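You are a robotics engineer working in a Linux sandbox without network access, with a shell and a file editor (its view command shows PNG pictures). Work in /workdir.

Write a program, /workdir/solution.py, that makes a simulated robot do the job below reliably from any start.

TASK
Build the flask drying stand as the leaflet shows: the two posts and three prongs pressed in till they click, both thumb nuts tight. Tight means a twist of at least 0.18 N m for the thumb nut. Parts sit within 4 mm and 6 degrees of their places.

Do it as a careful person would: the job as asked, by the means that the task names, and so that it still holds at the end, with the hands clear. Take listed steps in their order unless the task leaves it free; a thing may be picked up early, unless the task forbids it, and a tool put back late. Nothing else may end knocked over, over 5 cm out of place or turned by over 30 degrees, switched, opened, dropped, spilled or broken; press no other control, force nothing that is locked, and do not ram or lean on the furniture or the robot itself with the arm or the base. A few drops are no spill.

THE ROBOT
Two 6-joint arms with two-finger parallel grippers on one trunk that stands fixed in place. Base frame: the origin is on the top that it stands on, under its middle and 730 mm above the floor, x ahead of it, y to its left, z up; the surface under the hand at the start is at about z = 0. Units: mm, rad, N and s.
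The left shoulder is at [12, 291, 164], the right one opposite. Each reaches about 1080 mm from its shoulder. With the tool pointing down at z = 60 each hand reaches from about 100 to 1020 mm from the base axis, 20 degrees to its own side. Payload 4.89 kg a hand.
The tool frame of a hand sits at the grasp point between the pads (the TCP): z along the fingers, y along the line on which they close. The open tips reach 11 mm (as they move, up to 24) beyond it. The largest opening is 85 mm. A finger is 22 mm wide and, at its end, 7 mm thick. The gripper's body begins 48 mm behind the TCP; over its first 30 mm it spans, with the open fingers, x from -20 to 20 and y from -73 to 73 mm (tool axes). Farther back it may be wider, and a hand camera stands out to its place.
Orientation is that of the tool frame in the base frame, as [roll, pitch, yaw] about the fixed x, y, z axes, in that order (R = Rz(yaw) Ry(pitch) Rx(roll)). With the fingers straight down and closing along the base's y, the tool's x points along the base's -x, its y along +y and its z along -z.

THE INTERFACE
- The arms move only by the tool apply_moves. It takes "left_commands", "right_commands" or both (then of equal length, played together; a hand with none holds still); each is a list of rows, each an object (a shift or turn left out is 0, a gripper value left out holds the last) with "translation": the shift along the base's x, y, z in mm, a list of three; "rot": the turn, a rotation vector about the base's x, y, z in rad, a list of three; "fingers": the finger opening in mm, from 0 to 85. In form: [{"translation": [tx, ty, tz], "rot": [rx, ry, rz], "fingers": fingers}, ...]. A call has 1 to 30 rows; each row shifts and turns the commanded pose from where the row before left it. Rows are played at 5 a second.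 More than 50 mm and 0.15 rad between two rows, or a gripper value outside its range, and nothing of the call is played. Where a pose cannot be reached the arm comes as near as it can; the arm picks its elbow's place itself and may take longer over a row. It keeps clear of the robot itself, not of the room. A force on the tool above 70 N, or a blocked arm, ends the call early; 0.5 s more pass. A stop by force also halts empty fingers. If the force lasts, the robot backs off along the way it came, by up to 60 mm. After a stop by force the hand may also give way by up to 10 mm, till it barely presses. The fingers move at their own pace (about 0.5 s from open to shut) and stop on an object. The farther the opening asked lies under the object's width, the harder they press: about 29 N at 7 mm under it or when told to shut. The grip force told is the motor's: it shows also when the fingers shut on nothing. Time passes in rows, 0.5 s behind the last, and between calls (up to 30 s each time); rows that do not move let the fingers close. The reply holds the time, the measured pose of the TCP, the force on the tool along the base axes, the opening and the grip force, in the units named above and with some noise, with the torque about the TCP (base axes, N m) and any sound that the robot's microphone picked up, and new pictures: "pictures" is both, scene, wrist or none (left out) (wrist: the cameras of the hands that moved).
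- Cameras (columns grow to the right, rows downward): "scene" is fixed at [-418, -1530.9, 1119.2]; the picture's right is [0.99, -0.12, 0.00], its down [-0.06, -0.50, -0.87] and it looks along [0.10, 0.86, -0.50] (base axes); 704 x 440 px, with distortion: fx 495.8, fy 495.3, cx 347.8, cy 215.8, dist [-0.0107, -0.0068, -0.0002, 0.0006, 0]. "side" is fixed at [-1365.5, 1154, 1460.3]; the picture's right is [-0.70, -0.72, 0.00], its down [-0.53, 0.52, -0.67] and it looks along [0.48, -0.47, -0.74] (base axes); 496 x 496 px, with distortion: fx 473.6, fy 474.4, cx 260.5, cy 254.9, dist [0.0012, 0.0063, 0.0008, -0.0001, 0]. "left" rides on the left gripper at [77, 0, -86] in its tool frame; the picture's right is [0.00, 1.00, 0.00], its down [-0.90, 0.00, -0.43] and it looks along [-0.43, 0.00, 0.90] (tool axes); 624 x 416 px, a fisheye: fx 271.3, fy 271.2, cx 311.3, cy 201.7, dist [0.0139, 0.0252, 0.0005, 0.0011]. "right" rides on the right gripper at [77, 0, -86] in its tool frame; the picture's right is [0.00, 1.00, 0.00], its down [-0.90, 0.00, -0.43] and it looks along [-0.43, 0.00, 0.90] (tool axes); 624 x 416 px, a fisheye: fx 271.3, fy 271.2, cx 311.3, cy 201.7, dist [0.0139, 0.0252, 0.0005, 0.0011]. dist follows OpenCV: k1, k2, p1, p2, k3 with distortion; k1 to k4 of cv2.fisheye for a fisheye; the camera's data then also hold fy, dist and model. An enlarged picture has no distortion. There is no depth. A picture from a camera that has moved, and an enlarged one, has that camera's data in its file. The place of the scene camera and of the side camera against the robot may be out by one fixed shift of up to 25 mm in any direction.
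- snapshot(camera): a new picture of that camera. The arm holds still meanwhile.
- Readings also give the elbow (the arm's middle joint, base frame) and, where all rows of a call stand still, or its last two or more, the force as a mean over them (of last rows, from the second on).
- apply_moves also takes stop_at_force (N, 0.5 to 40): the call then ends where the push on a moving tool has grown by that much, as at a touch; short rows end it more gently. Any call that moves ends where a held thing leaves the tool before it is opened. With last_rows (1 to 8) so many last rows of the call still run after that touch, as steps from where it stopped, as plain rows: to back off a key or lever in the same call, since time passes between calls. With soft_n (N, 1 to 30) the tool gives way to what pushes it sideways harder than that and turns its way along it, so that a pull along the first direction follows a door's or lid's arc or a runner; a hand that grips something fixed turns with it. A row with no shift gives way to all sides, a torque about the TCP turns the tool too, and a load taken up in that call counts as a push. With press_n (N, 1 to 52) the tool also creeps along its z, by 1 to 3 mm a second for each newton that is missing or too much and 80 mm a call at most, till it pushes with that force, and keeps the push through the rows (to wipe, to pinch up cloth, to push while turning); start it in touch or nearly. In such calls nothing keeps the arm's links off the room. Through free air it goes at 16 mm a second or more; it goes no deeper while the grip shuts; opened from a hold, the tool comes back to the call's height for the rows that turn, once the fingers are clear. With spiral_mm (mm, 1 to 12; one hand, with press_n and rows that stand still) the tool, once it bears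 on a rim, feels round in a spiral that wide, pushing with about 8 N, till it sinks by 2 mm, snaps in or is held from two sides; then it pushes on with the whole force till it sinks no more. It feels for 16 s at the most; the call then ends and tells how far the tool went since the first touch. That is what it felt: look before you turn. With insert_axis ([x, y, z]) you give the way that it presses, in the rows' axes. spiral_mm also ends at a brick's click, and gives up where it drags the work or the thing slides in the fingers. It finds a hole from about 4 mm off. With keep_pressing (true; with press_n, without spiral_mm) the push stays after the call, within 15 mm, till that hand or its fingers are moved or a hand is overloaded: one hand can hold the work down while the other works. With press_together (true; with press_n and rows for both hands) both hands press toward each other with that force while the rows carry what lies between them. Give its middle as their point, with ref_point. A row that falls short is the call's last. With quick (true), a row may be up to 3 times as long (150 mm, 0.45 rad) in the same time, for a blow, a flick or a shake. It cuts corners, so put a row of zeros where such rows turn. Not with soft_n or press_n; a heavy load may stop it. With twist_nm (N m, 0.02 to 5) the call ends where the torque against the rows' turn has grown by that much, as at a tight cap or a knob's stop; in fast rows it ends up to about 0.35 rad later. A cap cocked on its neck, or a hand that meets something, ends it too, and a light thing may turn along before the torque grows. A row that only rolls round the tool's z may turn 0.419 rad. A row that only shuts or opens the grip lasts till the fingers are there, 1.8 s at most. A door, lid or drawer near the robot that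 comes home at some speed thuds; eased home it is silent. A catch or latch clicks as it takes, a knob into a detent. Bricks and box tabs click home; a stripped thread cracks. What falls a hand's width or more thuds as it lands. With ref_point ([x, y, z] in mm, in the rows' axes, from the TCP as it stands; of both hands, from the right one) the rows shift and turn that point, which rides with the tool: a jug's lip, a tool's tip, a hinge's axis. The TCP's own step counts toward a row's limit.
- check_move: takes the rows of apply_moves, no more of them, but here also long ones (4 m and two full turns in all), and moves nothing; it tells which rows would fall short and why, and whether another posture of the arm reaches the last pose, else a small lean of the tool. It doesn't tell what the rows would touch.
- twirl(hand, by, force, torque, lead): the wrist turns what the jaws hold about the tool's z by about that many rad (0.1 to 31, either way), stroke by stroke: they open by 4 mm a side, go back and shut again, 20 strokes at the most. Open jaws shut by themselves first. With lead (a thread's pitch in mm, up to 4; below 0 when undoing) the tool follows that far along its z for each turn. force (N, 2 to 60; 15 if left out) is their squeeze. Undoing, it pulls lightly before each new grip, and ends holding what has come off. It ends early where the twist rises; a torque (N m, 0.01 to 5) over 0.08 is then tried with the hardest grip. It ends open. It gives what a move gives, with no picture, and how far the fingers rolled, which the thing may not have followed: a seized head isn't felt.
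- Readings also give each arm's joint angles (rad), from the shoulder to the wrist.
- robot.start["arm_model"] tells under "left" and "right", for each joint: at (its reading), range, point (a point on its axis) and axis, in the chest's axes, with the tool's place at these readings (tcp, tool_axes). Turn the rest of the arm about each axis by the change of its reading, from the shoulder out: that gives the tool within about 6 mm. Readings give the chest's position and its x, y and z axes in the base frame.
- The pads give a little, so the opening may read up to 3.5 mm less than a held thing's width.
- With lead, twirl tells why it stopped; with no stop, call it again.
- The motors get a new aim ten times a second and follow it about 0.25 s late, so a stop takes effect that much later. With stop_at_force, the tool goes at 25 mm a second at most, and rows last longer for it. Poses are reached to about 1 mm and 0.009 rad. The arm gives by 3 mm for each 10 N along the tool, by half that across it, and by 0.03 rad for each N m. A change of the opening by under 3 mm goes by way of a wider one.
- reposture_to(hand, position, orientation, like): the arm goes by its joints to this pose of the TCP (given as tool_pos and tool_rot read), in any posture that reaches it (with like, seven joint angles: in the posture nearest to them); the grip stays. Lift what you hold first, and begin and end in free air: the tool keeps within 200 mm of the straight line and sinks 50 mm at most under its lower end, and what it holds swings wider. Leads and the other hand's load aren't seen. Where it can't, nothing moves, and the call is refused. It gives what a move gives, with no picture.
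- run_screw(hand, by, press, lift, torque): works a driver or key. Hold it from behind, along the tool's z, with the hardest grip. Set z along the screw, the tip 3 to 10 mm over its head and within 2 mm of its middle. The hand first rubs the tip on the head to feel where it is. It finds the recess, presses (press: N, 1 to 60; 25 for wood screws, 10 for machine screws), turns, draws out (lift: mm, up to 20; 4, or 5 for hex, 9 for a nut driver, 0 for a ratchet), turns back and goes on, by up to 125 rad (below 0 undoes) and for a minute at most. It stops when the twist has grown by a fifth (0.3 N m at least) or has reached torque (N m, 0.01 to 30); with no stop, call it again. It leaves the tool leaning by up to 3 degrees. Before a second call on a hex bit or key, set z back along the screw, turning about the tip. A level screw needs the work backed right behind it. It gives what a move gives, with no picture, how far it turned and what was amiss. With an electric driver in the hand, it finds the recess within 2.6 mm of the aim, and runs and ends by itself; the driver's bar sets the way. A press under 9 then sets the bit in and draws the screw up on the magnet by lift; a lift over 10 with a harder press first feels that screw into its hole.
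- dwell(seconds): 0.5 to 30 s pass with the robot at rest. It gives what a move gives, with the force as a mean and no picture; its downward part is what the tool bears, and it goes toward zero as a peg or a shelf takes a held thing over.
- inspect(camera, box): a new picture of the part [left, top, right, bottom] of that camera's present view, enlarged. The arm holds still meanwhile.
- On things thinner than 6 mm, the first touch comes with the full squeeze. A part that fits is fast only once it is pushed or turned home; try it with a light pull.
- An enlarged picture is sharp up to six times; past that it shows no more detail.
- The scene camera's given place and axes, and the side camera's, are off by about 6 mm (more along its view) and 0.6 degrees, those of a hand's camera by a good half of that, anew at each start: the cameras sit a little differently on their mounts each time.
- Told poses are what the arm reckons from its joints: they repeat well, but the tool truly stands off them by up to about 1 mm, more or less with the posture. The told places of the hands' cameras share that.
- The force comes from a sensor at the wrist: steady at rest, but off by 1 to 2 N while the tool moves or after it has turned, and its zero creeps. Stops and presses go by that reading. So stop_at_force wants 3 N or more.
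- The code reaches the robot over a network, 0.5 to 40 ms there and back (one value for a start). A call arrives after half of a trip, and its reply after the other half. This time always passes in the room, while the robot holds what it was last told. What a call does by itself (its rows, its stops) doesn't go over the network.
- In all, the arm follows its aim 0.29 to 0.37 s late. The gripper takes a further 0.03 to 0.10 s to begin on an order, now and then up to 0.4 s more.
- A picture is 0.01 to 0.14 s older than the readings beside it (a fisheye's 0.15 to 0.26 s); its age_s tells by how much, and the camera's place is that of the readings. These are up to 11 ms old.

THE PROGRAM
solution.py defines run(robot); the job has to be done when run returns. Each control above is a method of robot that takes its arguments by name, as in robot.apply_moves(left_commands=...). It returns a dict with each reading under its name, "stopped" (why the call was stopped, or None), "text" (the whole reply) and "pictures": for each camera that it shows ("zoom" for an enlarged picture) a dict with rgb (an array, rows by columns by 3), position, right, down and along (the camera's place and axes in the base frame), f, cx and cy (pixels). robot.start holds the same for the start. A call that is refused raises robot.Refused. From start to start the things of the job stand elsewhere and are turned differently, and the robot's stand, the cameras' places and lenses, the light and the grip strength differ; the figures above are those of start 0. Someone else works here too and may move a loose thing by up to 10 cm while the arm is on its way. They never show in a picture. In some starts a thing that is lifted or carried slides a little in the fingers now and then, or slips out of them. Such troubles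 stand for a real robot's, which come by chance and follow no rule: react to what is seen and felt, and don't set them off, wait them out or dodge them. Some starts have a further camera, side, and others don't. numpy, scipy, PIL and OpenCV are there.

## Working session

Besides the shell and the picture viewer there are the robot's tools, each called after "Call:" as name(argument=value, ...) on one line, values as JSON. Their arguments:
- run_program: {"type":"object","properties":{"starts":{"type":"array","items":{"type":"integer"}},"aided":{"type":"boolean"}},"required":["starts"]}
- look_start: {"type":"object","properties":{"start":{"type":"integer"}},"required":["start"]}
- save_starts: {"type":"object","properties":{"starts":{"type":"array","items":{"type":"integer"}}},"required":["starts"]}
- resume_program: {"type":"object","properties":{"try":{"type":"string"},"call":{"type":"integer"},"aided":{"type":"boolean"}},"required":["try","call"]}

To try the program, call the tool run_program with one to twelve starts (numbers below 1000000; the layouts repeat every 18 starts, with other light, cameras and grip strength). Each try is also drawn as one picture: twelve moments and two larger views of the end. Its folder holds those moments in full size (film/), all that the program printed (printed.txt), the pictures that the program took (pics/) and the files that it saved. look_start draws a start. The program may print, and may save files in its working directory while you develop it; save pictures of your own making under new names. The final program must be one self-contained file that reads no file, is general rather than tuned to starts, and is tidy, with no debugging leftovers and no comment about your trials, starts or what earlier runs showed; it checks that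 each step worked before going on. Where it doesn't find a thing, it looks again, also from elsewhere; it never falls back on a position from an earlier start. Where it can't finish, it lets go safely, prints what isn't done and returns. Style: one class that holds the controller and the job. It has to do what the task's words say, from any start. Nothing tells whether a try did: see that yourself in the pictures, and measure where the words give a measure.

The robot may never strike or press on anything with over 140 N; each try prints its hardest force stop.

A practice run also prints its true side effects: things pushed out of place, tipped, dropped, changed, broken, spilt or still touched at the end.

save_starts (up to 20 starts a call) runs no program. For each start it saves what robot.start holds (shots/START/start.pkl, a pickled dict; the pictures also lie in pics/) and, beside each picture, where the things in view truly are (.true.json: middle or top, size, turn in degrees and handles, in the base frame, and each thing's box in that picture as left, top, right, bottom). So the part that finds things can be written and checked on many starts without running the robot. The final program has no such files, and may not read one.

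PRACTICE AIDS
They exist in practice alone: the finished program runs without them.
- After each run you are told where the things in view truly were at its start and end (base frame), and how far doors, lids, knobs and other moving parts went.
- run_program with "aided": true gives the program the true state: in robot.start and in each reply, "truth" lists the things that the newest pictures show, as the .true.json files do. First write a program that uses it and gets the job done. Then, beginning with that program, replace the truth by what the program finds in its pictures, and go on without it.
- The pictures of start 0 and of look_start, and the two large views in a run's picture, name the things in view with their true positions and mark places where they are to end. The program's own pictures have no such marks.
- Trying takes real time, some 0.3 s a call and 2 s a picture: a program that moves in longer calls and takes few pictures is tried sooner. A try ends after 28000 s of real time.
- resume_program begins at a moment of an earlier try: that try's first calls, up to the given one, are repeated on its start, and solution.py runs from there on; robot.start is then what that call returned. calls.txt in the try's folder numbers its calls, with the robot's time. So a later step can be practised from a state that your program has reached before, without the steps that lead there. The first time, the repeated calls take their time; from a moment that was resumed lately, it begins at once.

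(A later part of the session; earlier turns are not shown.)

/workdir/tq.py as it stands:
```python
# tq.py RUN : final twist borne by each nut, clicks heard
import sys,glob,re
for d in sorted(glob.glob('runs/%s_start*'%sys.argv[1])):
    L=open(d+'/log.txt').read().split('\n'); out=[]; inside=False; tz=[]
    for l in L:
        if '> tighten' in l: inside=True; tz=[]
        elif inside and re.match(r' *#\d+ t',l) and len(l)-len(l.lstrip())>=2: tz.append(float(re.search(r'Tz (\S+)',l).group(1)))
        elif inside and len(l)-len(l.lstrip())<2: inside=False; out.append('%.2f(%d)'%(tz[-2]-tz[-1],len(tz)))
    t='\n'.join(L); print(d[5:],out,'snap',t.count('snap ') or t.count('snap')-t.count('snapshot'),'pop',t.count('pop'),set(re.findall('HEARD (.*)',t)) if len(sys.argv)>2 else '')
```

Call:
run_program(starts=[111,112,113,114,115,116,117,118,119,120,121,122])

```text
start 111: the program ran to its end; ended at 792 s after 480 calls; force stops 0; side effects: none; picture: runs/026_start111/film.png
truly, at the start (base frame, mm): drying stand base middle [169.0, 81.0, 26.0], turned -96.0 degrees; draining grid middle [253.0, 349.0, 5.0], turned 14.0 degrees; slotted shelf middle [352.0, 119.0, 5.0], turned 68.0 degrees; brush cup middle [435.0, -50.0, 35.0], turned 14.0 degrees; flask prong middle [472.0, -255.0, 70.0], turned -93.0 degrees; flask prong middle [469.0, -305.0, 70.0], turned -93.0 degrees; flask prong middle [466.0, -355.0, 70.0], turned -93.0 degrees; square post middle [477.0, -155.0, 78.0], turned -93.0 degrees; thumb nut middle [484.0, 135.0, 9.0], turned -121.0 degrees; square post middle [475.0, -205.0, 78.0], turned -93.0 degrees; thumb nut middle [263.0, -186.0, 9.0], turned -94.0 degrees; drying stand leaflet middle [644.0, 79.0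, 133.0], turned -91.0 degrees; bud vase middle [680.0, -430.0, 75.0], turned -90.0 degrees; peg holder middle [472.0, -255.0, 9.0], turned -93.0 degrees; paper napkins middle [670.0, 510.0, 66.0], turned -78.0 degrees; napkin holder middle [670.0, 510.0, 47.0], turned -78.0 degrees
truly, at the end (base frame, mm): drying stand base middle [168.0, 79.0, 26.0], turned -96.0 degrees; draining grid middle [136.0, 114.0, 29.0], turned 84.0 degrees; slotted shelf middle [213.0, 75.0, 154.0], turned 83.0 degrees; brush cup middle [121.0, -13.0, 59.0], turned 36.0 degrees; flask prong middle [143.0, 178.0, 91.0], turned 53.0 degrees; flask prong middle [136.0, 113.0, 91.0], turned 53.0 degrees; flask prong middle [128.0, 49.0, 91.0], turned -66.0 degrees; square post middle [224.0, 174.0, 97.0], turned -96.0 degrees; thumb nut middle [224.0, 174.0, 168.0], turned -138.0 degrees; square post middle [202.0, -25.0, 97.0], turned -98.0 degrees; thumb nut middle [202.0, -25.0, 168.0], turned -174.0 degrees
The stand is built.

start 112: the program ran to its end; ended at 804 s after 459 calls; force stops 0; side effects: none; picture: runs/026_start112/film.png
truly, at the start (base frame, mm): drying stand base middle [229.0, 46.0, 26.0], turned 76.0 degrees; draining grid middle [142.0, 299.0, 5.0], turned 165.0 degrees; slotted shelf middle [446.0, 430.0, 5.0], turned 30.0 degrees; brush cup middle [161.0, -304.0, 35.0], turned -153.0 degrees; flask prong middle [432.0, -266.0, 70.0], turned -75.0 degrees; flask prong middle [445.0, -314.0, 70.0], turned -75.0 degrees; flask prong middle [458.0, -362.0, 70.0], turned -75.0 degrees; square post middle [405.0, -169.0, 78.0], turned -75.0 degrees; thumb nut middle [358.0, -479.0, 9.0], turned 1.0 degrees; square post middle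 [418.0, -217.0, 78.0], turned -75.0 degrees; thumb nut middle [399.0, -58.0, 9.0], turned -161.0 degrees; drying stand leaflet middle [623.0, 79.0, 133.0], turned -86.0 degrees; bud vase middle [680.0, -430.0, 75.0], turned -90.0 degrees; peg holder middle [432.0, -266.0, 9.0], turned -75.0 degrees; paper napkins middle [670.0, 510.0, 66.0], turned -78.0 degrees
truly, at the end (base frame, mm): drying stand base middle [228.0, 45.0, 26.0], turned 76.0 degrees; draining grid middle [255.0, 7.0, 29.0], turned 76.0 degrees; slotted shelf middle [185.0, 55.0, 154.0], turned -104.0 degrees; brush cup middle [286.0, 130.0, 59.0], turned -19.0 degrees; flask prong middle [240.0, -56.0, 91.0], turned -44.0 degrees; flask prong middle [256.0, 7.0, 91.0], turned -15.0 degrees; flask prong middle [272.0, 70.0, 91.0], turned -14.0 degrees; square post middle [160.0, -41.0, 97.0], turned -106.0 degrees; thumb nut middle [209.0, 153.0, 168.0], turned 100.0 degrees; square post middle [209.0, 153.0, 97.0], turned 74.0 degrees; thumb nut middle [160.0, -41.0, 168.0], turned 147.0 degrees
The stand is built.

start 113: the program ran to its end; ended at 780 s after 481 calls; force stops 0; side effects: none; picture: runs/026_start113/film.png
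truly, at the start (base frame, mm): drying stand base middle [265.0, 63.0, 26.0], turned -71.0 degrees; draining grid middle [74.0, 247.0, 5.0], turned -103.0 degrees; slotted shelf middle [334.0, 449.0, 5.0], turned 143.0 degrees; brush cup middle [448.0, -329.0, 35.0], turned 97.0 degrees; flask prong middle [323.0, -235.0, 70.0], turned -91.0 degrees; flask prong middle [323.0, -285.0, 70.0], turned -91.0 degrees; flask prong middle [322.0, -335.0, 70.0], turned -91.0 degrees; square post middle [324.0, -135.0, 78.0], turned -91.0 degrees; thumb nut middle [105.0, 113.0, 9.0], turned -155.0 degrees; square post middle [324.0, -185.0, 78.0], turned -91.0 degrees; thumb nut middle [106.0, -70.0, 9.0], turned -77.0 degrees; drying stand leaflet middle [503.0, 97.0, 133.0], turned -90.0 degrees; bud vase middle [580.0, -430.0, 75.0], turned -90.0 degrees; paper napkins middle [570.0, 510.0, 66.0], turned -78.0 degrees; peg holder middle [323.0, -235.0, 9.0], turned -91.0 degrees; napkin holder middle [570.0, 510.0, 47.0], turned -78.0 degrees
truly, at the end (base frame, mm): drying stand base middle [264.0, 62.0, 26.0], turned -71.0 degrees; draining grid middle [220.0, 78.0, 29.0], turned -71.0 degrees; slotted shelf middle [307.0, 76.0, 154.0], turned 109.0 degrees; brush cup middle [261.0, -43.0, 59.0], turned 86.0 degrees; flask prong middle [199.0, 140.0, 91.0], turned -10.0 degrees; flask prong middle [221.0, 78.0, 91.0], turned -72.0 degrees; flask prong middle [242.0, 17.0, 91.0], turned -71.0 degrees; square post middle [274.0, 171.0, 97.0], turned -71.0 degrees; thumb nut middle [274.0, 171.0, 168.0], turned 158.0 degrees; square post middle [339.0, -18.0, 97.0], turned -71.0 degrees; thumb nut middle [339.0, -18.0, 168.0], turned -160.0 degrees
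The stand is built.

start 114: the program ran to its end; ended at 870 s after 471 calls; force stops 0; side effects: none; picture: runs/026_start114/film.png
truly, at the start (base frame, mm): drying stand base middle [255.0, 13.0, 26.0], turned -27.0 degrees; draining grid middle [168.0, 277.0, 5.0], turned -76.0 degrees; slotted shelf middle [483.0, 280.0, 5.0], turned 3.0 degrees; brush cup middle [328.0, -346.0, 35.0], turned 63.0 degrees; flask prong middle [466.0, -221.0, 70.0], turned -95.0 degrees; flask prong middle [461.0, -271.0, 70.0], turned -95.0 degrees; flask prong middle [456.0, -321.0, 70.0], turned -95.0 degrees; square post middle [475.0, -122.0, 78.0], turned -95.0 degrees; square post middle [471.0, -171.0, 78.0], turned -95.0 degrees; thumb nut middle [151.0, -166.0, 9.0], turned -33.0 degrees; bud vase middle [680.0, -480.0, 75.0], turned -90.0 degrees; drying stand leaflet middle [635.0, -108.0, 133.0], turned -93.0 degrees; paper napkins middle [670.0, 460.0, 66.0], turned -78.0 degrees; peg holder middle [466.0, -221.0, 9.0], turned -95.0 degrees; napkin holder middle [670.0, 460.0, 47.0], turned -78.0 degrees
truly, at the end (base frame, mm): drying stand base middle [256.0, 12.0, 26.0], turned -27.0 degrees; draining grid middle [213.0, -5.0, 29.0], turned -27.0 degrees; slotted shelf middle [277.0, 53.0, 154.0], turned -27.0 degrees; brush cup middle [326.0, -65.0, 59.0], turned 67.0 degrees; flask prong middle [155.0, 24.0, 91.0], turned -117.0 degrees; flask prong middle [213.0, -6.0, 91.0], turned -139.0 degrees; flask prong middle [271.0, -36.0, 91.0], turned -49.0 degrees; square post middle [188.0, 98.0, 97.0], turned -29.0 degrees; thumb nut middle [188.0, 98.0, 168.0], turned 65.0 degrees; square post middle [366.0, 6.0, 97.0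], turned -27.0 degrees; thumb nut middle [366.0, 6.0, 168.0], turned -34.0 degrees
The stand is built.

start 115: the program ran to its end; ended at 832 s after 485 calls; force stops 0; side effects: none; picture: runs/026_start115/film.png
truly, at the start (base frame, mm): drying stand base middle [364.0, 174.0, 26.0], turned 90.0 degrees; draining grid middle [58.0, 180.0, 5.0], turned -51.0 degrees; slotted shelf middle [376.0, 498.0, 5.0], turned 125.0 degrees; brush cup middle [199.0, 59.0, 35.0], turned -67.0 degrees; flask prong middle [290.0, -100.0, 70.0], turned -84.0 degrees; flask prong middle [295.0, -149.0, 70.0], turned -84.0 degrees; flask prong middle [300.0, -199.0, 70.0], turned -84.0 degrees; square post middle [281.0, 0.0, 78.0], turned -84.0 degrees; thumb nut middle [222.0, -337.0, 9.0], turned 52.0 degrees; square post middle [285.0, -50.0, 78.0], turned -84.0 degrees; thumb nut middle [209.0, -14.0, 9.0], turned -79.0 degrees; bud vase middle [630.0, -380.0, 75.0], turned -90.0 degrees; paper napkins middle [620.0, 560.0, 66.0], turned -78.0 degrees; napkin holder middle [620.0, 560.0, 47.0], turned -78.0 degrees; peg holder middle [290.0, -100.0, 9.0], turned -84.0 degrees; drying stand leaflet middle [581.0, 117.0, 133.0], turned -87.0 degrees
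truly, at the end (base frame, mm): drying stand base middle [364.0, 174.0, 26.0], turned 89.0 degrees; draining grid middle [399.0, 144.0, 29.0], turned -91.0 degrees; slotted shelf middle [318.0, 174.0, 154.0], turned 89.0 degrees; brush cup middle [400.0, 270.0, 59.0], turned -68.0 degrees; flask prong middle [398.0, 79.0, 91.0], turned -61.0 degrees; flask prong middle [399.0, 144.0, 91.0], turned -61.0 degrees; flask prong middle [400.0, 209.0, 91.0], turned -1.0 degrees; square post middle [317.0, 75.0, 97.0], turned -91.0 degrees; thumb nut middle [317.0, 75.0, 168.0], turned -37.0 degrees; square post middle [320.0, 275.0, 97.0], turned -92.0 degrees; thumb nut middle [320.0, 275.0, 168.0], turned -75.0 degrees
Setback: a move ended early: stopped in row 5 (right hand): the held thing left the tool; the commanded pose is now the measured one
Setback: the grid has left the fingers
The stand is built.

start 116: the program ran to its end; ended at 810 s after 471 calls; force stops 0; side effects: none; picture: runs/026_start116/film.png
truly, at the start (base frame, mm): drying stand base middle [264.0, 65.0, 26.0], turned 37.0 degrees; draining grid middle [171.0, 284.0, 5.0], turned -156.0 degrees; slotted shelf middle [453.0, 346.0, 5.0], turned -72.0 degrees; brush cup middle [480.0, 6.0, 35.0], turned -168.0 degrees; flask prong middle [458.0, -244.0, 70.0], turned -74.0 degrees; flask prong middle [472.0, -292.0, 70.0], turned -74.0 degrees; flask prong middle [485.0, -340.0, 70.0], turned -74.0 degrees; square post middle [430.0, -148.0, 78.0], turned -74.0 degrees; thumb nut middle [482.0, 96.0, 9.0], turned -79.0 degrees; square post middle [444.0, -196.0, 78.0], turned -74.0 degrees; thumb nut middle [308.0, -288.0, 9.0], turned -43.0 degrees; drying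 stand leaflet middle [644.0, 69.0, 133.0], turned -94.0 degrees; peg holder middle [458.0, -244.0, 9.0], turned -74.0 degrees; bud vase middle [680.0, -430.0, 75.0], turned -90.0 degrees; paper napkins middle [670.0, 510.0, 66.0], turned -78.0 degrees; napkin holder middle [670.0, 510.0, 47.0], turned -78.0 degrees
truly, at the end (base frame, mm): drying stand base middle [264.0, 66.0, 26.0], turned 36.0 degrees; draining grid middle [262.0, 19.0, 29.0], turned -143.0 degrees; slotted shelf middle [237.0, 102.0, 154.0], turned -144.0 degrees; brush cup middle [364.0, 94.0, 59.0], turned -162.0 degrees; flask prong middle [209.0, -20.0, 91.0], turned -84.0 degrees; flask prong middle [262.0, 19.0, 91.0], turned -54.0 degrees; flask prong middle [314.0, 57.0, 91.0], turned 7.0 degrees; square post middle [157.0, 42.0, 97.0], turned 37.0 degrees; thumb nut middle [157.0, 42.0, 168.0], turned -142.0 degrees; square post middle [318.0, 161.0, 97.0], turned 36.0 degrees; thumb nut middle [318.0, 161.0, 168.0], turned 41.0 degrees
The stand is built.

start 117: the program ran to its end; ended at 899 s after 534 calls; force stops 0; side effects: none; picture: runs/026_start117/film.png
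truly, at the start (base frame, mm): drying stand base middle [336.0, 147.0, 26.0], turned -112.0 degrees; draining grid middle [284.0, 428.0, 5.0], turned -119.0 degrees; slotted shelf middle [85.0, 220.0, 5.0], turned -94.0 degrees; brush cup middle [143.0, 36.0, 35.0], turned -159.0 degrees; flask prong middle [342.0, -191.0, 70.0], turned -71.0 degrees; flask prong middle [358.0, -238.0, 70.0], turned -71.0 degrees; flask prong middle [374.0, -285.0, 70.0], turned -71.0 degrees; square post middle [310.0, -96.0, 78.0], turned -71.0 degrees; thumb nut middle [121.0, -224.0, 9.0], turned 55.0 degrees; square post middle [326.0, -143.0, 78.0], turned -71.0 degrees; thumb nut middle [505.0, -91.0, 9.0], turned 9.0 degrees; bud vase middle [630.0, -380.0, 75.0], turned -90.0 degrees; drying stand leaflet middle [591.0, 159.0, 133.0], turned -90.0 degrees
truly, at the end (base frame, mm): drying stand base middle [337.0, 146.0, 26.0], turned -113.0 degrees; draining grid middle [316.0, 188.0, 29.0], turned -113.0 degrees; slotted shelf middle [378.0, 129.0, 154.0], turned -113.0 degrees; brush cup middle [265.0, 71.0, 59.0], turned 175.0 degrees; flask prong middle [341.0, 247.0, 91.0], turned 76.0 degrees; flask prong middle [316.0, 187.0, 91.0], turned 66.0 degrees; flask prong middle [290.0, 128.0, 91.0], turned -80.0 degrees; square post middle [418.0, 220.0, 97.0], turned -114.0 degrees; thumb nut middle [418.0, 220.0, 168.0], turned 145.0 degrees; square post middle [339.0, 36.0, 97.0], turned -113.0 degrees; thumb nut middle [339.0, 36.0, 168.0], turned -18.0 degrees
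Setback: the prong 1 did not go home
The stand is built.

start 118: the program ran to its end; ended at 860 s after 495 calls; force stops 0; side effects: none; picture: runs/026_start118/film.png
truly, at the start (base frame, mm): drying stand base middle [352.0, 126.0, 26.0], turned -94.0 degrees; draining grid middle [125.0, 248.0, 5.0], turned -28.0 degrees; slotted shelf middle [454.0, 431.0, 5.0], turned -90.0 degrees; brush cup middle [600.0, -308.0, 35.0], turned 3.0 degrees; flask prong middle [370.0, -233.0, 70.0], turned -109.0 degrees; flask prong middle [353.0, -281.0, 70.0], turned -109.0 degrees; flask prong middle [337.0, -328.0, 70.0], turned -109.0 degrees; square post middle [402.0, -139.0, 78.0], turned -109.0 degrees; thumb nut middle [193.0, -404.0, 9.0], turned -15.0 degrees; square post middle [386.0, -186.0, 78.0], turned -109.0 degrees; thumb nut middle [180.0, -288.0, 9.0], turned 138.0 degrees; drying stand leaflet middle [585.0, 35.0, 133.0], turned -82.0 degrees; bud vase middle [680.0, -430.0, 75.0], turned -90.0 degrees; peg holder middle [370.0, -233.0, 9.0], turned -109.0 degrees
truly, at the end (base frame, mm): drying stand base middle [352.0, 126.0, 26.0], turned -94.0 degrees; draining grid middle [318.0, 159.0, 29.0], turned -94.0 degrees; slotted shelf middle [397.0, 123.0, 154.0], turned -94.0 degrees; brush cup middle [309.0, 31.0, 59.0], turned 2.0 degrees; flask prong middle [323.0, 223.0, 91.0], turned 54.0 degrees; flask prong middle [318.0, 159.0, 91.0], turned 57.0 degrees; flask prong middle [313.0, 94.0, 91.0], turned -94.0 degrees; square post middle [404.0, 223.0, 97.0], turned -95.0 degrees; thumb nut middle [389.0, 23.0, 168.0], turned 35.0 degrees; square post middle [389.0, 23.0, 97.0], turned -94.0 degrees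; thumb nut middle [404.0, 223.0, 168.0], turned -128.0 degrees
The stand is built.

start 119: the program ran to its end; ended at 877 s after 494 calls; force stops 0; side effects: none; picture: runs/026_start119/film.png
truly, at the start (base frame, mm): drying stand base middle [272.0, -92.0, 26.0], turned 128.0 degrees; draining grid middle [88.0, 185.0, 5.0], turned 43.0 degrees; slotted shelf middle [368.0, 228.0, 5.0], turned -153.0 degrees; brush cup middle [460.0, -579.0, 35.0], turned -159.0 degrees; flask prong middle [305.0, -447.0, 70.0], turned -109.0 degrees; flask prong middle [289.0, -494.0, 70.0], turned -109.0 degrees; flask prong middle [273.0, -542.0, 70.0], turned -109.0 degrees; square post middle [337.0, -352.0, 78.0], turned -109.0 degrees; thumb nut middle [191.0, -362.0, 9.0], turned -75.0 degrees; square post middle [321.0, -400.0, 78.0], turned -109.0 degrees; thumb nut middle [70.0, -198.0, 9.0], turned -80.0 degrees; drying stand leaflet middle [566.0, -191.0, 133.0], turned -80.0 degrees
truly, at the end (base frame, mm): drying stand base middle [271.0, -90.0, 26.0], turned 128.0 degrees; draining grid middle [318.0, -92.0, 29.0], turned -52.0 degrees; slotted shelf middle [236.0, -118.0, 154.0], turned 128.0 degrees; brush cup middle [240.0, 8.0, 59.0], turned -31.0 degrees; flask prong middle [358.0, -143.0, 91.0], turned -83.0 degrees; flask prong middle [318.0, -92.0, 91.0], turned -52.0 degrees; flask prong middle [278.0, -41.0, 91.0], turned 7.0 degrees; square post middle [297.0, -197.0, 97.0], turned -54.0 degrees; thumb nut middle [174.0, -39.0, 168.0], turned 40.0 degrees; square post middle [174.0, -39.0, 97.0], turned 126.0 degrees; thumb nut middle [297.0, -197.0, 168.0], turned -130.0 degrees
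The stand is built.

start 120: the program ran to its end; ended at 1039 s after 571 calls; force stops 0; side effects: none; picture: runs/026_start120/film.png
truly, at the start (base frame, mm): drying stand base middle [213.0, 85.0, 26.0], turned -89.0 degrees; draining grid middle [-58.0, 257.0, 5.0], turned 126.0 degrees; slotted shelf middle [262.0, 364.0, 5.0], turned -60.0 degrees; brush cup middle [-30.0, -294.0, 35.0], turned -8.0 degrees; flask prong middle [295.0, -192.0, 70.0], turned -101.0 degrees; flask prong middle [285.0, -241.0, 70.0], turned -101.0 degrees; flask prong middle [276.0, -290.0, 70.0], turned -101.0 degrees; square post middle [314.0, -94.0, 78.0], turned -101.0 degrees; thumb nut middle [161.0, -288.0, 9.0], turned 23.0 degrees; square post middle [304.0, -143.0, 78.0], turned -101.0 degrees; thumb nut middle [93.0, 85.0, 9.0], turned -168.0 degrees; drying stand leaflet middle [503.0, 144.0, 133.0], turned -89.0 degrees; bud vase middle [530.0, -380.0, 75.0], turned -90.0 degrees; paper napkins middle [520.0, 560.0, 66.0], turned -78.0 degrees
truly, at the end (base frame, mm): drying stand base middle [214.0, 83.0, 26.0], turned -88.0 degrees; draining grid middle [178.0, 112.0, 29.0], turned 92.0 degrees; slotted shelf middle [260.0, 86.0, 154.0], turned -88.0 degrees; brush cup middle [182.0, -14.0, 59.0], turned -36.0 degrees; flask prong middle [175.0, 177.0, 91.0], turned -28.0 degrees; flask prong middle [177.0, 112.0, 91.0], turned -31.0 degrees; flask prong middle [180.0, 47.0, 91.0], turned -88.0 degrees; square post middle [255.0, 185.0, 97.0], turned -89.0 degrees; thumb nut middle [255.0, 185.0, 168.0], turned 110.0 degrees; square post middle [263.0, -15.0, 97.0], turned -88.0 degrees; thumb nut middle [263.0, -15.0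, 168.0], turned -167.0 degrees; paper napkins middle [520.0, 560.0, 66.0], turned -78.0 degrees
Setback: a move ended early: stopped in row 5 (right hand): the held thing left the tool; the commanded pose is now the measured one
The stand is built.

start 121: the program ran to its end; ended at 3839 s after 1822 calls; force stops 0; side effects: none; picture: runs/026_start121/film.png
truly, at the start (base frame, mm): drying stand base middle [386.0, 80.0, 26.0], turned -116.0 degrees; draining grid middle [146.0, 205.0, 5.0], turned -52.0 degrees; slotted shelf middle [459.0, 363.0, 5.0], turned -89.0 degrees; brush cup middle [507.0, -125.0, 35.0], turned 13.0 degrees; flask prong middle [413.0, -240.0, 70.0], turned -92.0 degrees; flask prong middle [411.0, -290.0, 70.0], turned -92.0 degrees; flask prong middle [409.0, -340.0, 70.0], turned -92.0 degrees; square post middle [416.0, -140.0, 78.0], turned -92.0 degrees; thumb nut middle [323.0, -372.0, 9.0], turned -14.0 degrees; square post middle [415.0, -190.0, 78.0], turned -92.0 degrees; thumb nut middle [222.0, -93.0, 9.0], turned -156.0 degrees; drying stand leaflet middle [653.0, 109.0, 133.0], turned -90.0 degrees; bud vase middle [680.0, -430.0, 75.0], turned -90.0 degrees; peg holder middle [413.0, -240.0, 9.0], turned -92.0 degrees
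truly, at the end (base frame, mm): drying stand base middle [386.0, 80.0, 26.0], turned -116.0 degrees; draining grid middle [366.0, 122.0, 29.0], turned -116.0 degrees; slotted shelf middle [426.0, 61.0, 165.0], turned -116.0 degrees; brush cup middle [311.0, 8.0, 59.0], turned 47.0 degrees; flask prong middle [413.0, -240.0, 70.0], turned -92.0 degrees; flask prong middle [411.0, -290.0, 70.0], turned -92.0 degrees; flask prong middle [409.0, -340.0, 70.0], turned -92.0 degrees; square post middle [470.0, 151.0, 97.0], turned -116.0 degrees; thumb nut middle [323.0, -372.0, 9.0], turned -14.0 degrees; square post middle [383.0, -30.0, 97.0], turned -116.0 degrees; thumb nut middle [222.0, -93.0, 9.0], turned -156.0 degrees
Setback: a move ended early: stopped in row 3 (left hand): the held thing left the tool; the commanded pose is now the measured one
Setback: the shelf is nowhere to be seen
Setback: the shelf is nowhere to be seen
Setback: the shelf is nowhere to be seen
Setback: the shelf is nowhere to be seen
Setback: the shelf is nowhere to be seen
Setback: the shelf is nowhere to be seen
Setback: the shelf is nowhere to be seen
Setback: the shelf is nowhere to be seen
Setback: the shelf is nowhere to be seen
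Setback: the shelf is nowhere to be seen
Setback: the shelf is nowhere to be seen
Setback: the shelf is nowhere to be seen
Setback: the shelf is nowhere to be seen
Not done: shelf, nut 1, nut 2, prong 1, prong 2, prong 3

start 122: the program ran to its end; ended at 783 s after 443 calls; force stops 0; side effects: none; picture: runs/026_start122/film.png
truly, at the start (base frame, mm): drying stand base middle [305.0, 68.0, 26.0], turned -97.0 degrees; draining grid middle [180.0, 336.0, 5.0], turned -101.0 degrees; slotted shelf middle [408.0, 386.0, 5.0], turned -90.0 degrees; brush cup middle [555.0, -180.0, 35.0], turned -169.0 degrees; flask prong middle [409.0, -270.0, 70.0], turned -95.0 degrees; flask prong middle [404.0, -319.0, 70.0], turned -95.0 degrees; flask prong middle [400.0, -369.0, 70.0], turned -95.0 degrees; square post middle [418.0, -170.0, 78.0], turned -95.0 degrees; thumb nut middle [222.0, -285.0, 9.0], turned -43.0 degrees; square post middle [413.0, -220.0, 78.0], turned -95.0 degrees; thumb nut middle [297.0, -237.0, 9.0], turned 178.0 degrees; drying stand leaflet middle [583.0, 125.0, 133.0], turned -82.0 degrees; bud vase middle [680.0, -430.0, 75.0], turned -90.0 degrees; peg holder middle [409.0, -270.0, 9.0], turned -95.0 degrees
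truly, at the end (base frame, mm): drying stand base middle [305.0, 68.0, 26.0], turned -97.0 degrees; draining grid middle [274.0, 102.0, 29.0], turned -97.0 degrees; slotted shelf middle [350.0, 62.0, 154.0], turned -97.0 degrees; brush cup middle [258.0, -24.0, 59.0], turned 160.0 degrees; flask prong middle [281.0, 167.0, 91.0], turned 50.0 degrees; flask prong middle [273.0, 102.0, 91.0], turned 50.0 degrees; flask prong middle [265.0, 38.0, 91.0], turned 142.0 degrees; square post middle [362.0, 162.0, 97.0], turned -98.0 degrees; thumb nut middle [338.0, -37.0, 168.0], turned -52.0 degrees; square post middle [338.0, -37.0, 97.0], turned -98.0 degrees; thumb nut middle [362.0, 162.0, 168.0], turned 164.0 degrees
The stand is built.
```

```bash
cd /workdir; cp -r src src_v8; wc -l src/*; ls runs/026_start121 | head; wc -l runs/026_start121/printed.txt; cat lg.sh; python3 tq.py 026 | tail -30
```

```text
   200 src/a_geom.py
   229 src/b_parts.py
   343 src/b_vision.py
   249 src/c_motion.py
   105 src/d_see.py
   298 src/e_find.py
   216 src/f_plan.py
   405 src/g_job.py
  2045 total
calls.txt
film
film.png
log.txt
marks.pkl
pics
printed.txt
solution.py
states.pkl
15 runs/026_start121/printed.txt
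#!/bin/bash
# lg.sh run from to : compact log
f=$(ls -d /workdir/runs/$1*)/log.txt
sed -n "${2:-1},${3:-\$}p" $f | grep -v -E "^ *(> (search|park|track|spot|measure_in_hand|measure_base|let_go)|#[0-9]+ inspect)" | grep -v -E "^ *#[0-9]+ t[0-9]+ mv[0-9]+ [lr]  .* g [0-9.]+ *$" | sed -E 's/^ +//; s/stopped in row [0-9]+ \([a-z]+ hand\): //; s/the force on the tool changed by as much.{0,60}/touch/; s/ +/ /g; s/\[ /[/g' | cut -c1-${W:-210}
026_start111 ['0.33(33)', '0.38(34)'] snap 7 pop 2 
026_start112 ['0.31(37)', '0.36(34)'] snap 8 pop 3 
026_start113 ['0.31(35)', '0.35(35)'] snap 7 pop 2 
026_start114 ['0.31(35)', '0.29(34)'] snap 8 pop 3 
026_start115 ['0.48(38)', '0.35(35)'] snap 10 pop 5 
026_start116 ['0.32(35)', '0.41(34)'] snap 7 pop 2 
026_start117 ['-0.03(39)', '0.18(40)'] snap 7 pop 2 
026_start118 ['0.28(34)', '0.12(42)'] snap 8 pop 3 
026_start119 ['0.38(34)', '0.28(38)'] snap 10 pop 5 
026_start120 ['0.44(37)', '0.29(33)'] snap 10 pop 5 
026_start121 [] snap 2 pop 0 
026_start122 ['0.36(35)', '0.28(34)'] snap 9 pop 4 
```

```bash
cd /workdir; cat src/e_find.py
```

```text
    # ------------------------------------------------------------ finding

    def fit(self, thing, views, guess, spread=RESTING, **options):
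        options.setdefault('frame', heading(thing.kind, guess))
        fit = fit_pose(views, self.edges_of(thing, guess), guess, spread, self.hiders(thing, guess), **options)
        fit.seen /= self.exposure(thing)
        return fit

    def exposure(self, thing):
        """How much of a thing's outlines can show at best: the base gets covered by the parts on it."""
        return 1 / (1 + (thing.name == 'base') * len(self.riders(thing)) / 8)

    def beyond_doubt(self, thing, quality):
        """Whether a fit is too good for a near miss, such as a slotted plate that is a few slots off."""
        return quality > 0.5 + 0.4 * self.exposure(thing)

    def outline(self, thing, pose):
        return carry(pose, np.vstack([corners for corners, _ in self.edges_of(thing, pose)]))

    def share_in_sight(self, thing, view):
        pose = self.pose_of(thing)
        return in_sight(view, self.outline(thing, pose), self.hiders(thing, pose)).mean() / self.exposure(thing)

    def taken(self, thing, pose):
        """Whether another thing already stands where this one would."""
        core = carry(pose, [thing.kind.middle, *getattr(thing.kind, 'spots', [])[:1]])
        return any(distance_to_blocks(core, self.pose_of(other), other.kind.blocks).min() < 2.5
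                   for other in self.standing()
                   if other.found and other is not thing and other.carrier != thing.name
                   and (thing.name, other.name) != ('grid', 'base'))

    def spot(self, thing, view, reaches=(None,), rival=0.0):
        """Looks for a thing on the table, within these reaches of its last place or anywhere; notes it if it shows.

        rival: the quality of a fit at its last place, which another place has to beat clearly.
        """
        best, least = None, max(0.62, rival + 0.08)
        for score, guess in (one for reach in reaches for one in self.candidates(thing, [view], reach)[:3]):
            if score < 0.5 + 0.2 * self.exposure(thing) or self.taken(thing, guess):
                continue
            if not self.edges_of(thing, guess):
                best = guess
                break
            fit = self.fit(thing, [self.enlarge(view, self.outline(thing, guess))], guess,
                           RESTING if view.hand in self.calibrated else ROUGH, radii=(8, 5, 3, 2, 1.2, 0.8))
            if view.hand not in self.calibrated:
                fit.pose = shift(*fit.pose[:2, 3]) @ turn(z=np.arctan2(fit.pose[1, 0], fit.pose[0, 0]))
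            if fit.seen > 0.4 and fit.quality > least:
                best, least = fit.pose, fit.quality
            if best is not None and self.beyond_doubt(thing, least):
                break
        if best is not None:
            self.put(thing, best)
        return best is not None

    def refit(self, thing, view, reach=np.inf):
        """Measures a thing within reach of where it is thought to be; gives the fit's quality, 0 if it is not there."""
        pose = self.pose_of(thing)
        fit = self.fit(thing, [self.enlarge(view, self.outline(thing, pose))], pose)
        moved = length((fit.pose - pose)[:3, 3])
        shows = fit.seen > 0.25 and fit.quality > (0.45 if moved < 2 else 0.58) and moved < reach
        if shows:
            self.put(thing, fit.pose, thing.carrier)
        return fit.quality * shows

    def track(self, thing, view):
        """Measures a known thing afresh, also if it or its carrier has been moved; tells whether it shows."""
        if thing.carrier is None:
            quality = self.refit(thing, view)
            return self.beyond_doubt(thing, quality) or self.spot(thing, view, (25, 130), quality) or quality
        return self.refit(thing, view, 3) or (self.track(self.things[thing.carrier], view) and self.refit(thing, view))

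    def watch(self, view, but):
        """Notes where loose things near the hand have been moved to."""
        for thing in self.standing():
            if (thing.carrier is None and thing.found and thing is not but and self.edges_of(thing, thing.pose)
                    and length(thing.pose[:2, 3] - view.tool[:2, 3]) < 380 and self.share_in_sight(thing, view) > 0.7
                    and self.candidates(thing, [view], 12)[0][0] < 0.65):
                self.spot(thing, view, (130,))

    def views_over(self, hand, place, heights, offsets=(-45,)):
        """Postures all round from which the hand's camera looks down on a place; more aslant with more offset."""
        poses = np.array([shift(*place[:2], height) @ turn(z=index * np.pi / 4) @ DOWN @ shift(x=offset)
                          for index, height, offset in zip(range(8), cycle(heights), cycle(offsets))])
        postures = [joints for joints in joints_for(hand, poses) if self.rooms(hand, joints, 85).min() > 0]
        return sorted(postures, key=lambda joints: abs(joints[5] - np.copysign(3, self.joints(hand)[5])))

    def tour(self, hand, postures, count):
        """Takes pictures from this many of the postures, evenly spread."""
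        for index in np.unique(np.linspace(0, len(postures) - 1, min(count, len(postures))).round()).astype(int):
            if self.reach(hand, [postures[index]]):
                if self.gap(hand) < 80 and not self.held_by(hand):
                    self.set_gap(hand, 85)
                yield self.snapshot(hand)

    def lookouts(self, things):
        """Hands and postures to look for things from: over their last places first, then over the whole table."""
        hands = sorted(HANDS, key=lambda hand: hand != self.hand_at_work())
        for thing in things:
            if thing.pose is not None:
                place = carry(thing.pose, thing.kind.middle)
                views = [(hand, joints) for hand in hands for joints in self.views_over(hand, place, [330], [40])[::3]]
                yield from views[:3]
        for places, hand in product((LOOKOUTS[:2], LOOKOUTS[2:]), hands):
            for x, y, yaw in places:
                side = MIRROR[hand][1]
                yield hand, joints_for(hand, shift(x, side * y, 430) @ turn(z=side * np.radians(yaw)) @ DOWN)[0]

    def sits(self, thing, view):
        """Whether a part shows just where it is thought to be; of the shiny pegs, less of the outline ever shows."""
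        pose = self.pose_of(thing)
        fit = self.fit(thing, [self.enlarge(view, self.outline(thing, pose))], pose, [2, 2, 1, 0.02, 0.02, 0.02])
        return fit.quality > (0.38 if thing.name in IN_HOLDER else 0.7) and length((fit.pose - pose)[:2, 3]) < 4

    def in_place(self, thing, view):
        """Looks whether a lost part has come to rest on its own seat or back in the holder; notes it if so."""
        last = thing.pose
        for carrier, places in (('base', SEATS), ('holder', IN_HOLDER)):
            if thing.name in places and self.things[carrier].found:
                thing.pose, thing.carrier = places[thing.name], carrier
                pose = self.pose_of(thing)
                thing.found = (length((pose - last)[:2, 3]) < 60 and (carrier == 'base' or not self.taken(thing, pose))
                               and self.sits(thing, view))
                if thing.found:
                    return True
        thing.pose, thing.carrier = last, None
        return False

    def on_shelf(self, thing, pose):
        """Whether a part at this pose would be lying on the mounted shelf."""
        shelf, below = self.things['shelf'], carry(pose, [thing.kind.middle])
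        below[:, 2] = carry(pose, thing.kind.corners)[:, 2].min()
        return shelf.carrier == 'base' and distance_to_blocks(below, self.pose_of(shelf), shelf.kind.blocks)[0] < 10

    def loose_fit(self, thing, views, guess):
        """Fits a part that may rest at any height and aslant."""
        spread = [8, 8, 8, *self.look_of(thing, guess).sway, 0.12]
        return self.fit(thing, views, guess, spread, radii=(8, 5, 3, 2, 1.2, 0.8, 0.8))

    def unexplained(self, thing, view):
        """The view as it serves to find a fallen part: blind to known things, but for flat ones that it may lie on."""
        base, pale = self.things['base'], thing.kind in (KINDS['post'], KINDS['shelf'])
        flat = [base] + [self.things[name] for name in ('grid', 'holder', 'shelf')[:3 - pale]]
        blind = self.occluders(thing, *flat) + [(base.pose, base.kind.blocks[1:])]
        colours = against_plate(view, base.pose, 0.58 if thing.name == 'shelf' else 1.0) if pale else view.colours
        return SimpleNamespace(**dict(vars(view), blind=blind, colours=colours))

    def resting_pose(self, thing, views, zooms):
        """How a fallen part rests near its noted place, by views from several sides; None if it is not there."""
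        shape, fits, views = thing.kind, [], [self.unexplained(thing, view) for view in views]
        heights = (SHELF_TOP,) if self.on_shelf(thing, thing.pose) else (0, 12, 24, 38, 52)
        for way, look in shape.looks.items():
            rests, guesses = [rest(shape, way, lean, height) for lean in look.leans for height in heights], []
            for score, guess in self.candidates(thing, views, 45, rests):
                if score > 0.55 and len(guesses) < 4 and not self.taken(thing, guess) and all(
                        apart(shape, guess, other) > 8 for other in guesses):
                    guesses.append(guess)
            count = 1 if way != LYING else 12 if shape is KINDS['nut'] else 2
            for guess, yaw in product(guesses, np.arange(count) * 2 * np.pi / count):
                middle = heading(shape, guess)
                fits.append(self.loose_fit(thing, zooms, middle @ turn(z=yaw) @ inverse(middle) @ guess))
        fits = [fit for fit in fits if fit.seen > 0.25 and fit.strain < 15]
        fits = [self.loose_fit(thing, zooms, fit.pose) for fit in sorted(fits, key=lambda fit: -fit.quality)[:3]] + fits
        fits = [fit for fit in fits if fit.quality > 0.5 and fit.strain < 15
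                and not self.taken(thing, fit.pose) and carry(fit.pose, shape.corners)[:, 2].min() > -6]
        if not fits:
            return None
        best = max(fits, key=lambda fit: fit.evidence).pose
        for level in (0, PLATE_TOP, SHELF_TOP):
            if apart(shape, laid_flat(shape, best, level), best) < 4.5:
                return self.fit(thing, zooms, laid_flat(shape, best, level)).pose
        return best

    def clear_views(self, hand, thing, place):
        """Postures from which nothing known hides a place; slanting ones too if steep ones are few."""
        clear = []
        for height, offset in ((260, 50), (235, 140)):
            for joints in self.views_over(hand, place, [height], [offset])[:7] if len(clear) < 3 else ():
                eye = carry(forward(hand, joints)[0][0], CAMERA)[0]
                if all(distance_to_hit(eye, unit(place - eye)[None], *occluder)[0] > length(place - eye) - 5
                       for occluder in self.occluders(thing)):
                    clear.append(joints)
        return clear

    def examine(self, thing, guess):
        """Looks at a place from several sides to learn how a fallen part rests there; tells whether it is there.

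        A part that turns out to be just where it was missed counts as confirmed: one poor view no longer unsettles it.
        """
        last, middle, views, zooms = thing.pose, carry(guess, thing.kind.middle), [], []
        box = rim(*middle[:2], max(15, middle[2] - 45), length(thing.kind.corners - thing.kind.middle).max() + 25)
        box = np.vstack([box, carry(guess, thing.kind.corners) + 20 * UP])
        for hand in sorted(HANDS, key=lambda hand: hand != self.hand_at_work()):
            for view in self.tour(hand, self.clear_views(hand, thing, middle), 4) if len(views) < 3 else ():
                views.append(view)
                zooms.append(self.enlarge(view, box))
        if len(views) < 2:
            return False
        self.measure_leaflet(views)
        thing.pose = guess
        pose, thing.pose = self.resting_pose(thing, views, zooms), last
        if pose is not None:
            thing.confirmed = length((carry(pose, thing.kind.middle) - carry(last, thing.kind.middle))[:2]) < 3
            self.put(thing, pose)
        return pose is not None

    def glimpse(self, thing, view, reach, ruled_out):
        """The likeliest pose at which one view shows a fallen part, away from places that are ruled out; or None."""
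        shape, plain, best, least = thing.kind, self.unexplained(thing, view), None, 1.15
        for way, look in shape.looks.items():
            rests = [rest(shape, way, lean, height) for lean in look.leans for height in (0, PLATE_TOP)]
            guesses = self.candidates(thing, [plain], reach, rests)
            if self.things['shelf'].carrier == 'base':
                high = self.candidates(thing, [plain], reach, [rest(shape, way, height=SHELF_TOP)])
                guesses = [(score, guess) for score, guess in high if self.on_shelf(thing, guess)][:1] + guesses
            guesses = [(score, guess) for score, guess in guesses
                       if score > 0.58 and not self.taken(thing, shift(z=8) @ guess)
                       and all(length(carry(guess, shape.middle) - place) > 25 for place in ruled_out)]
            for score, guess in guesses[:6]:
                fit = self.loose_fit(thing, [view], guess)
                merit = score + fit.quality * (fit.seen > 0.3) - 0.2 * (way == UPRIGHT and shape is KINDS['post'])
                if merit > least:
                    best, least = guess, merit
        return best

    def upset_pegs(self, view):
        """The pegs near the hand that no longer stand straight in the holder, noted as lost."""
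        pegs = [peg for peg in self.riders(self.things['holder']) if self.things['holder'].found
                and length((self.pose_of(peg) - view.tool)[:2, 3]) < 170 and self.share_in_sight(peg, view) > 0.7]
        pegs = [peg for peg in pegs if not self.refit(peg, view, 4)]
        for peg in pegs:
            self.lose(peg)
        return pegs

    def search(self, *things):
        """Looks over the table from one place after another till these things are found; tells whether they are."""
        wanted, ruled_out = [thing for thing in things if not thing.found], []
        for index, (hand, joints) in enumerate(self.lookouts(list(wanted))):
            if all(thing.found for thing in wanted):
                break
            for view in self.tour(hand, [joints], 1):
                if any(thing.name in IN_HOLDER for thing in wanted):
                    wanted += self.upset_pegs(view)
                for thing in (thing for thing in wanted if not thing.found):
                    if thing.pose is None or thing.name not in SEATS:
                        self.spot(thing, view)
                    elif not self.in_place(thing, view):
                        guess = self.glimpse(thing, view, 330 if index < 3 else None, ruled_out)
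                        if guess is not None and not self.examine(thing, guess):
                            ruled_out.append(carry(guess, thing.kind.middle))
                        if guess is not None:
                            break
        return all(thing.found for thing in things)

    def find(self, thing):
        """Makes sure that there is a place to go to for a thing."""
        if thing.carrier == 'holder' and not self.search(self.things['holder']):
            self.lose(thing)
        if not self.search(thing):
            raise RuntimeError(f'the {thing.name} is nowhere to be seen')

    def measure_leaflet(self, views):
        """Measures the leaflet by its edges, so that the hands may come close to it."""
        leaflet = self.things['leaflet']
        if leaflet.found:
            fit = fit_pose(views, LEAFLET_EDGES, leaflet.pose, [10, 10, 0.3, 0.003, 0.003, 0.04],
                           self.occluders(leaflet), leaflet.pose, radii=(12, 8, 5, 3, 2, 1.5))
            if fit.seen > 0.2 and fit.quality > 0.65:
                leaflet.pose, self.leaflet_doubt = fit.pose, 1.0

    def calibrate(self, hand):
        """Finds how a hand's camera sits on its mount, from views of the base all round."""
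        base, views, zooms, places = self.things['base'], [], [], []
        self.find(base)
        for view in self.tour(hand, self.views_over(hand, base.pose[:3, 3], [235, 370], [-45, 45, -75]), 6):
            score, pose = self.candidates(base, [view], 130)[0]
            if score > 0.75:
                base.pose = pose
                views.append(view)
                zooms.append(self.enlarge(view, self.outline(base, pose)))
                places.extend(pose[:2, 3])
        if len(views) >= 3:
            system = np.vstack([np.c_[np.eye(2), -view.tool[:2, :2]] for view in views])
            base.pose[:2, 3], offset = np.linalg.lstsq(system, places, rcond=None)[0].reshape(2, 2)
            for view in zooms:
                view.error = view.error + np.r_[offset, 0, 0, 0, 0]
            fit = self.fit(base, zooms, base.pose, [8, 8, 0.2, 0.002, 0.002, 0.05], mount=True,
                           radii=(8, 8, 5, 3, 2, 1.2, 0.8, 0.8))
            if fit.quality > 0.8 and fit.strain < 4:
                self.put(base, fit.pose)
                self.mount_error[hand] = fit.mount
                self.calibrated.add(hand)
                for view in views:
                    view.error = fit.mount
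                return self.measure_leaflet(views)
        self.lose(base)
        raise RuntimeError(f'the views of the base from the {hand} hand do not agree')
```

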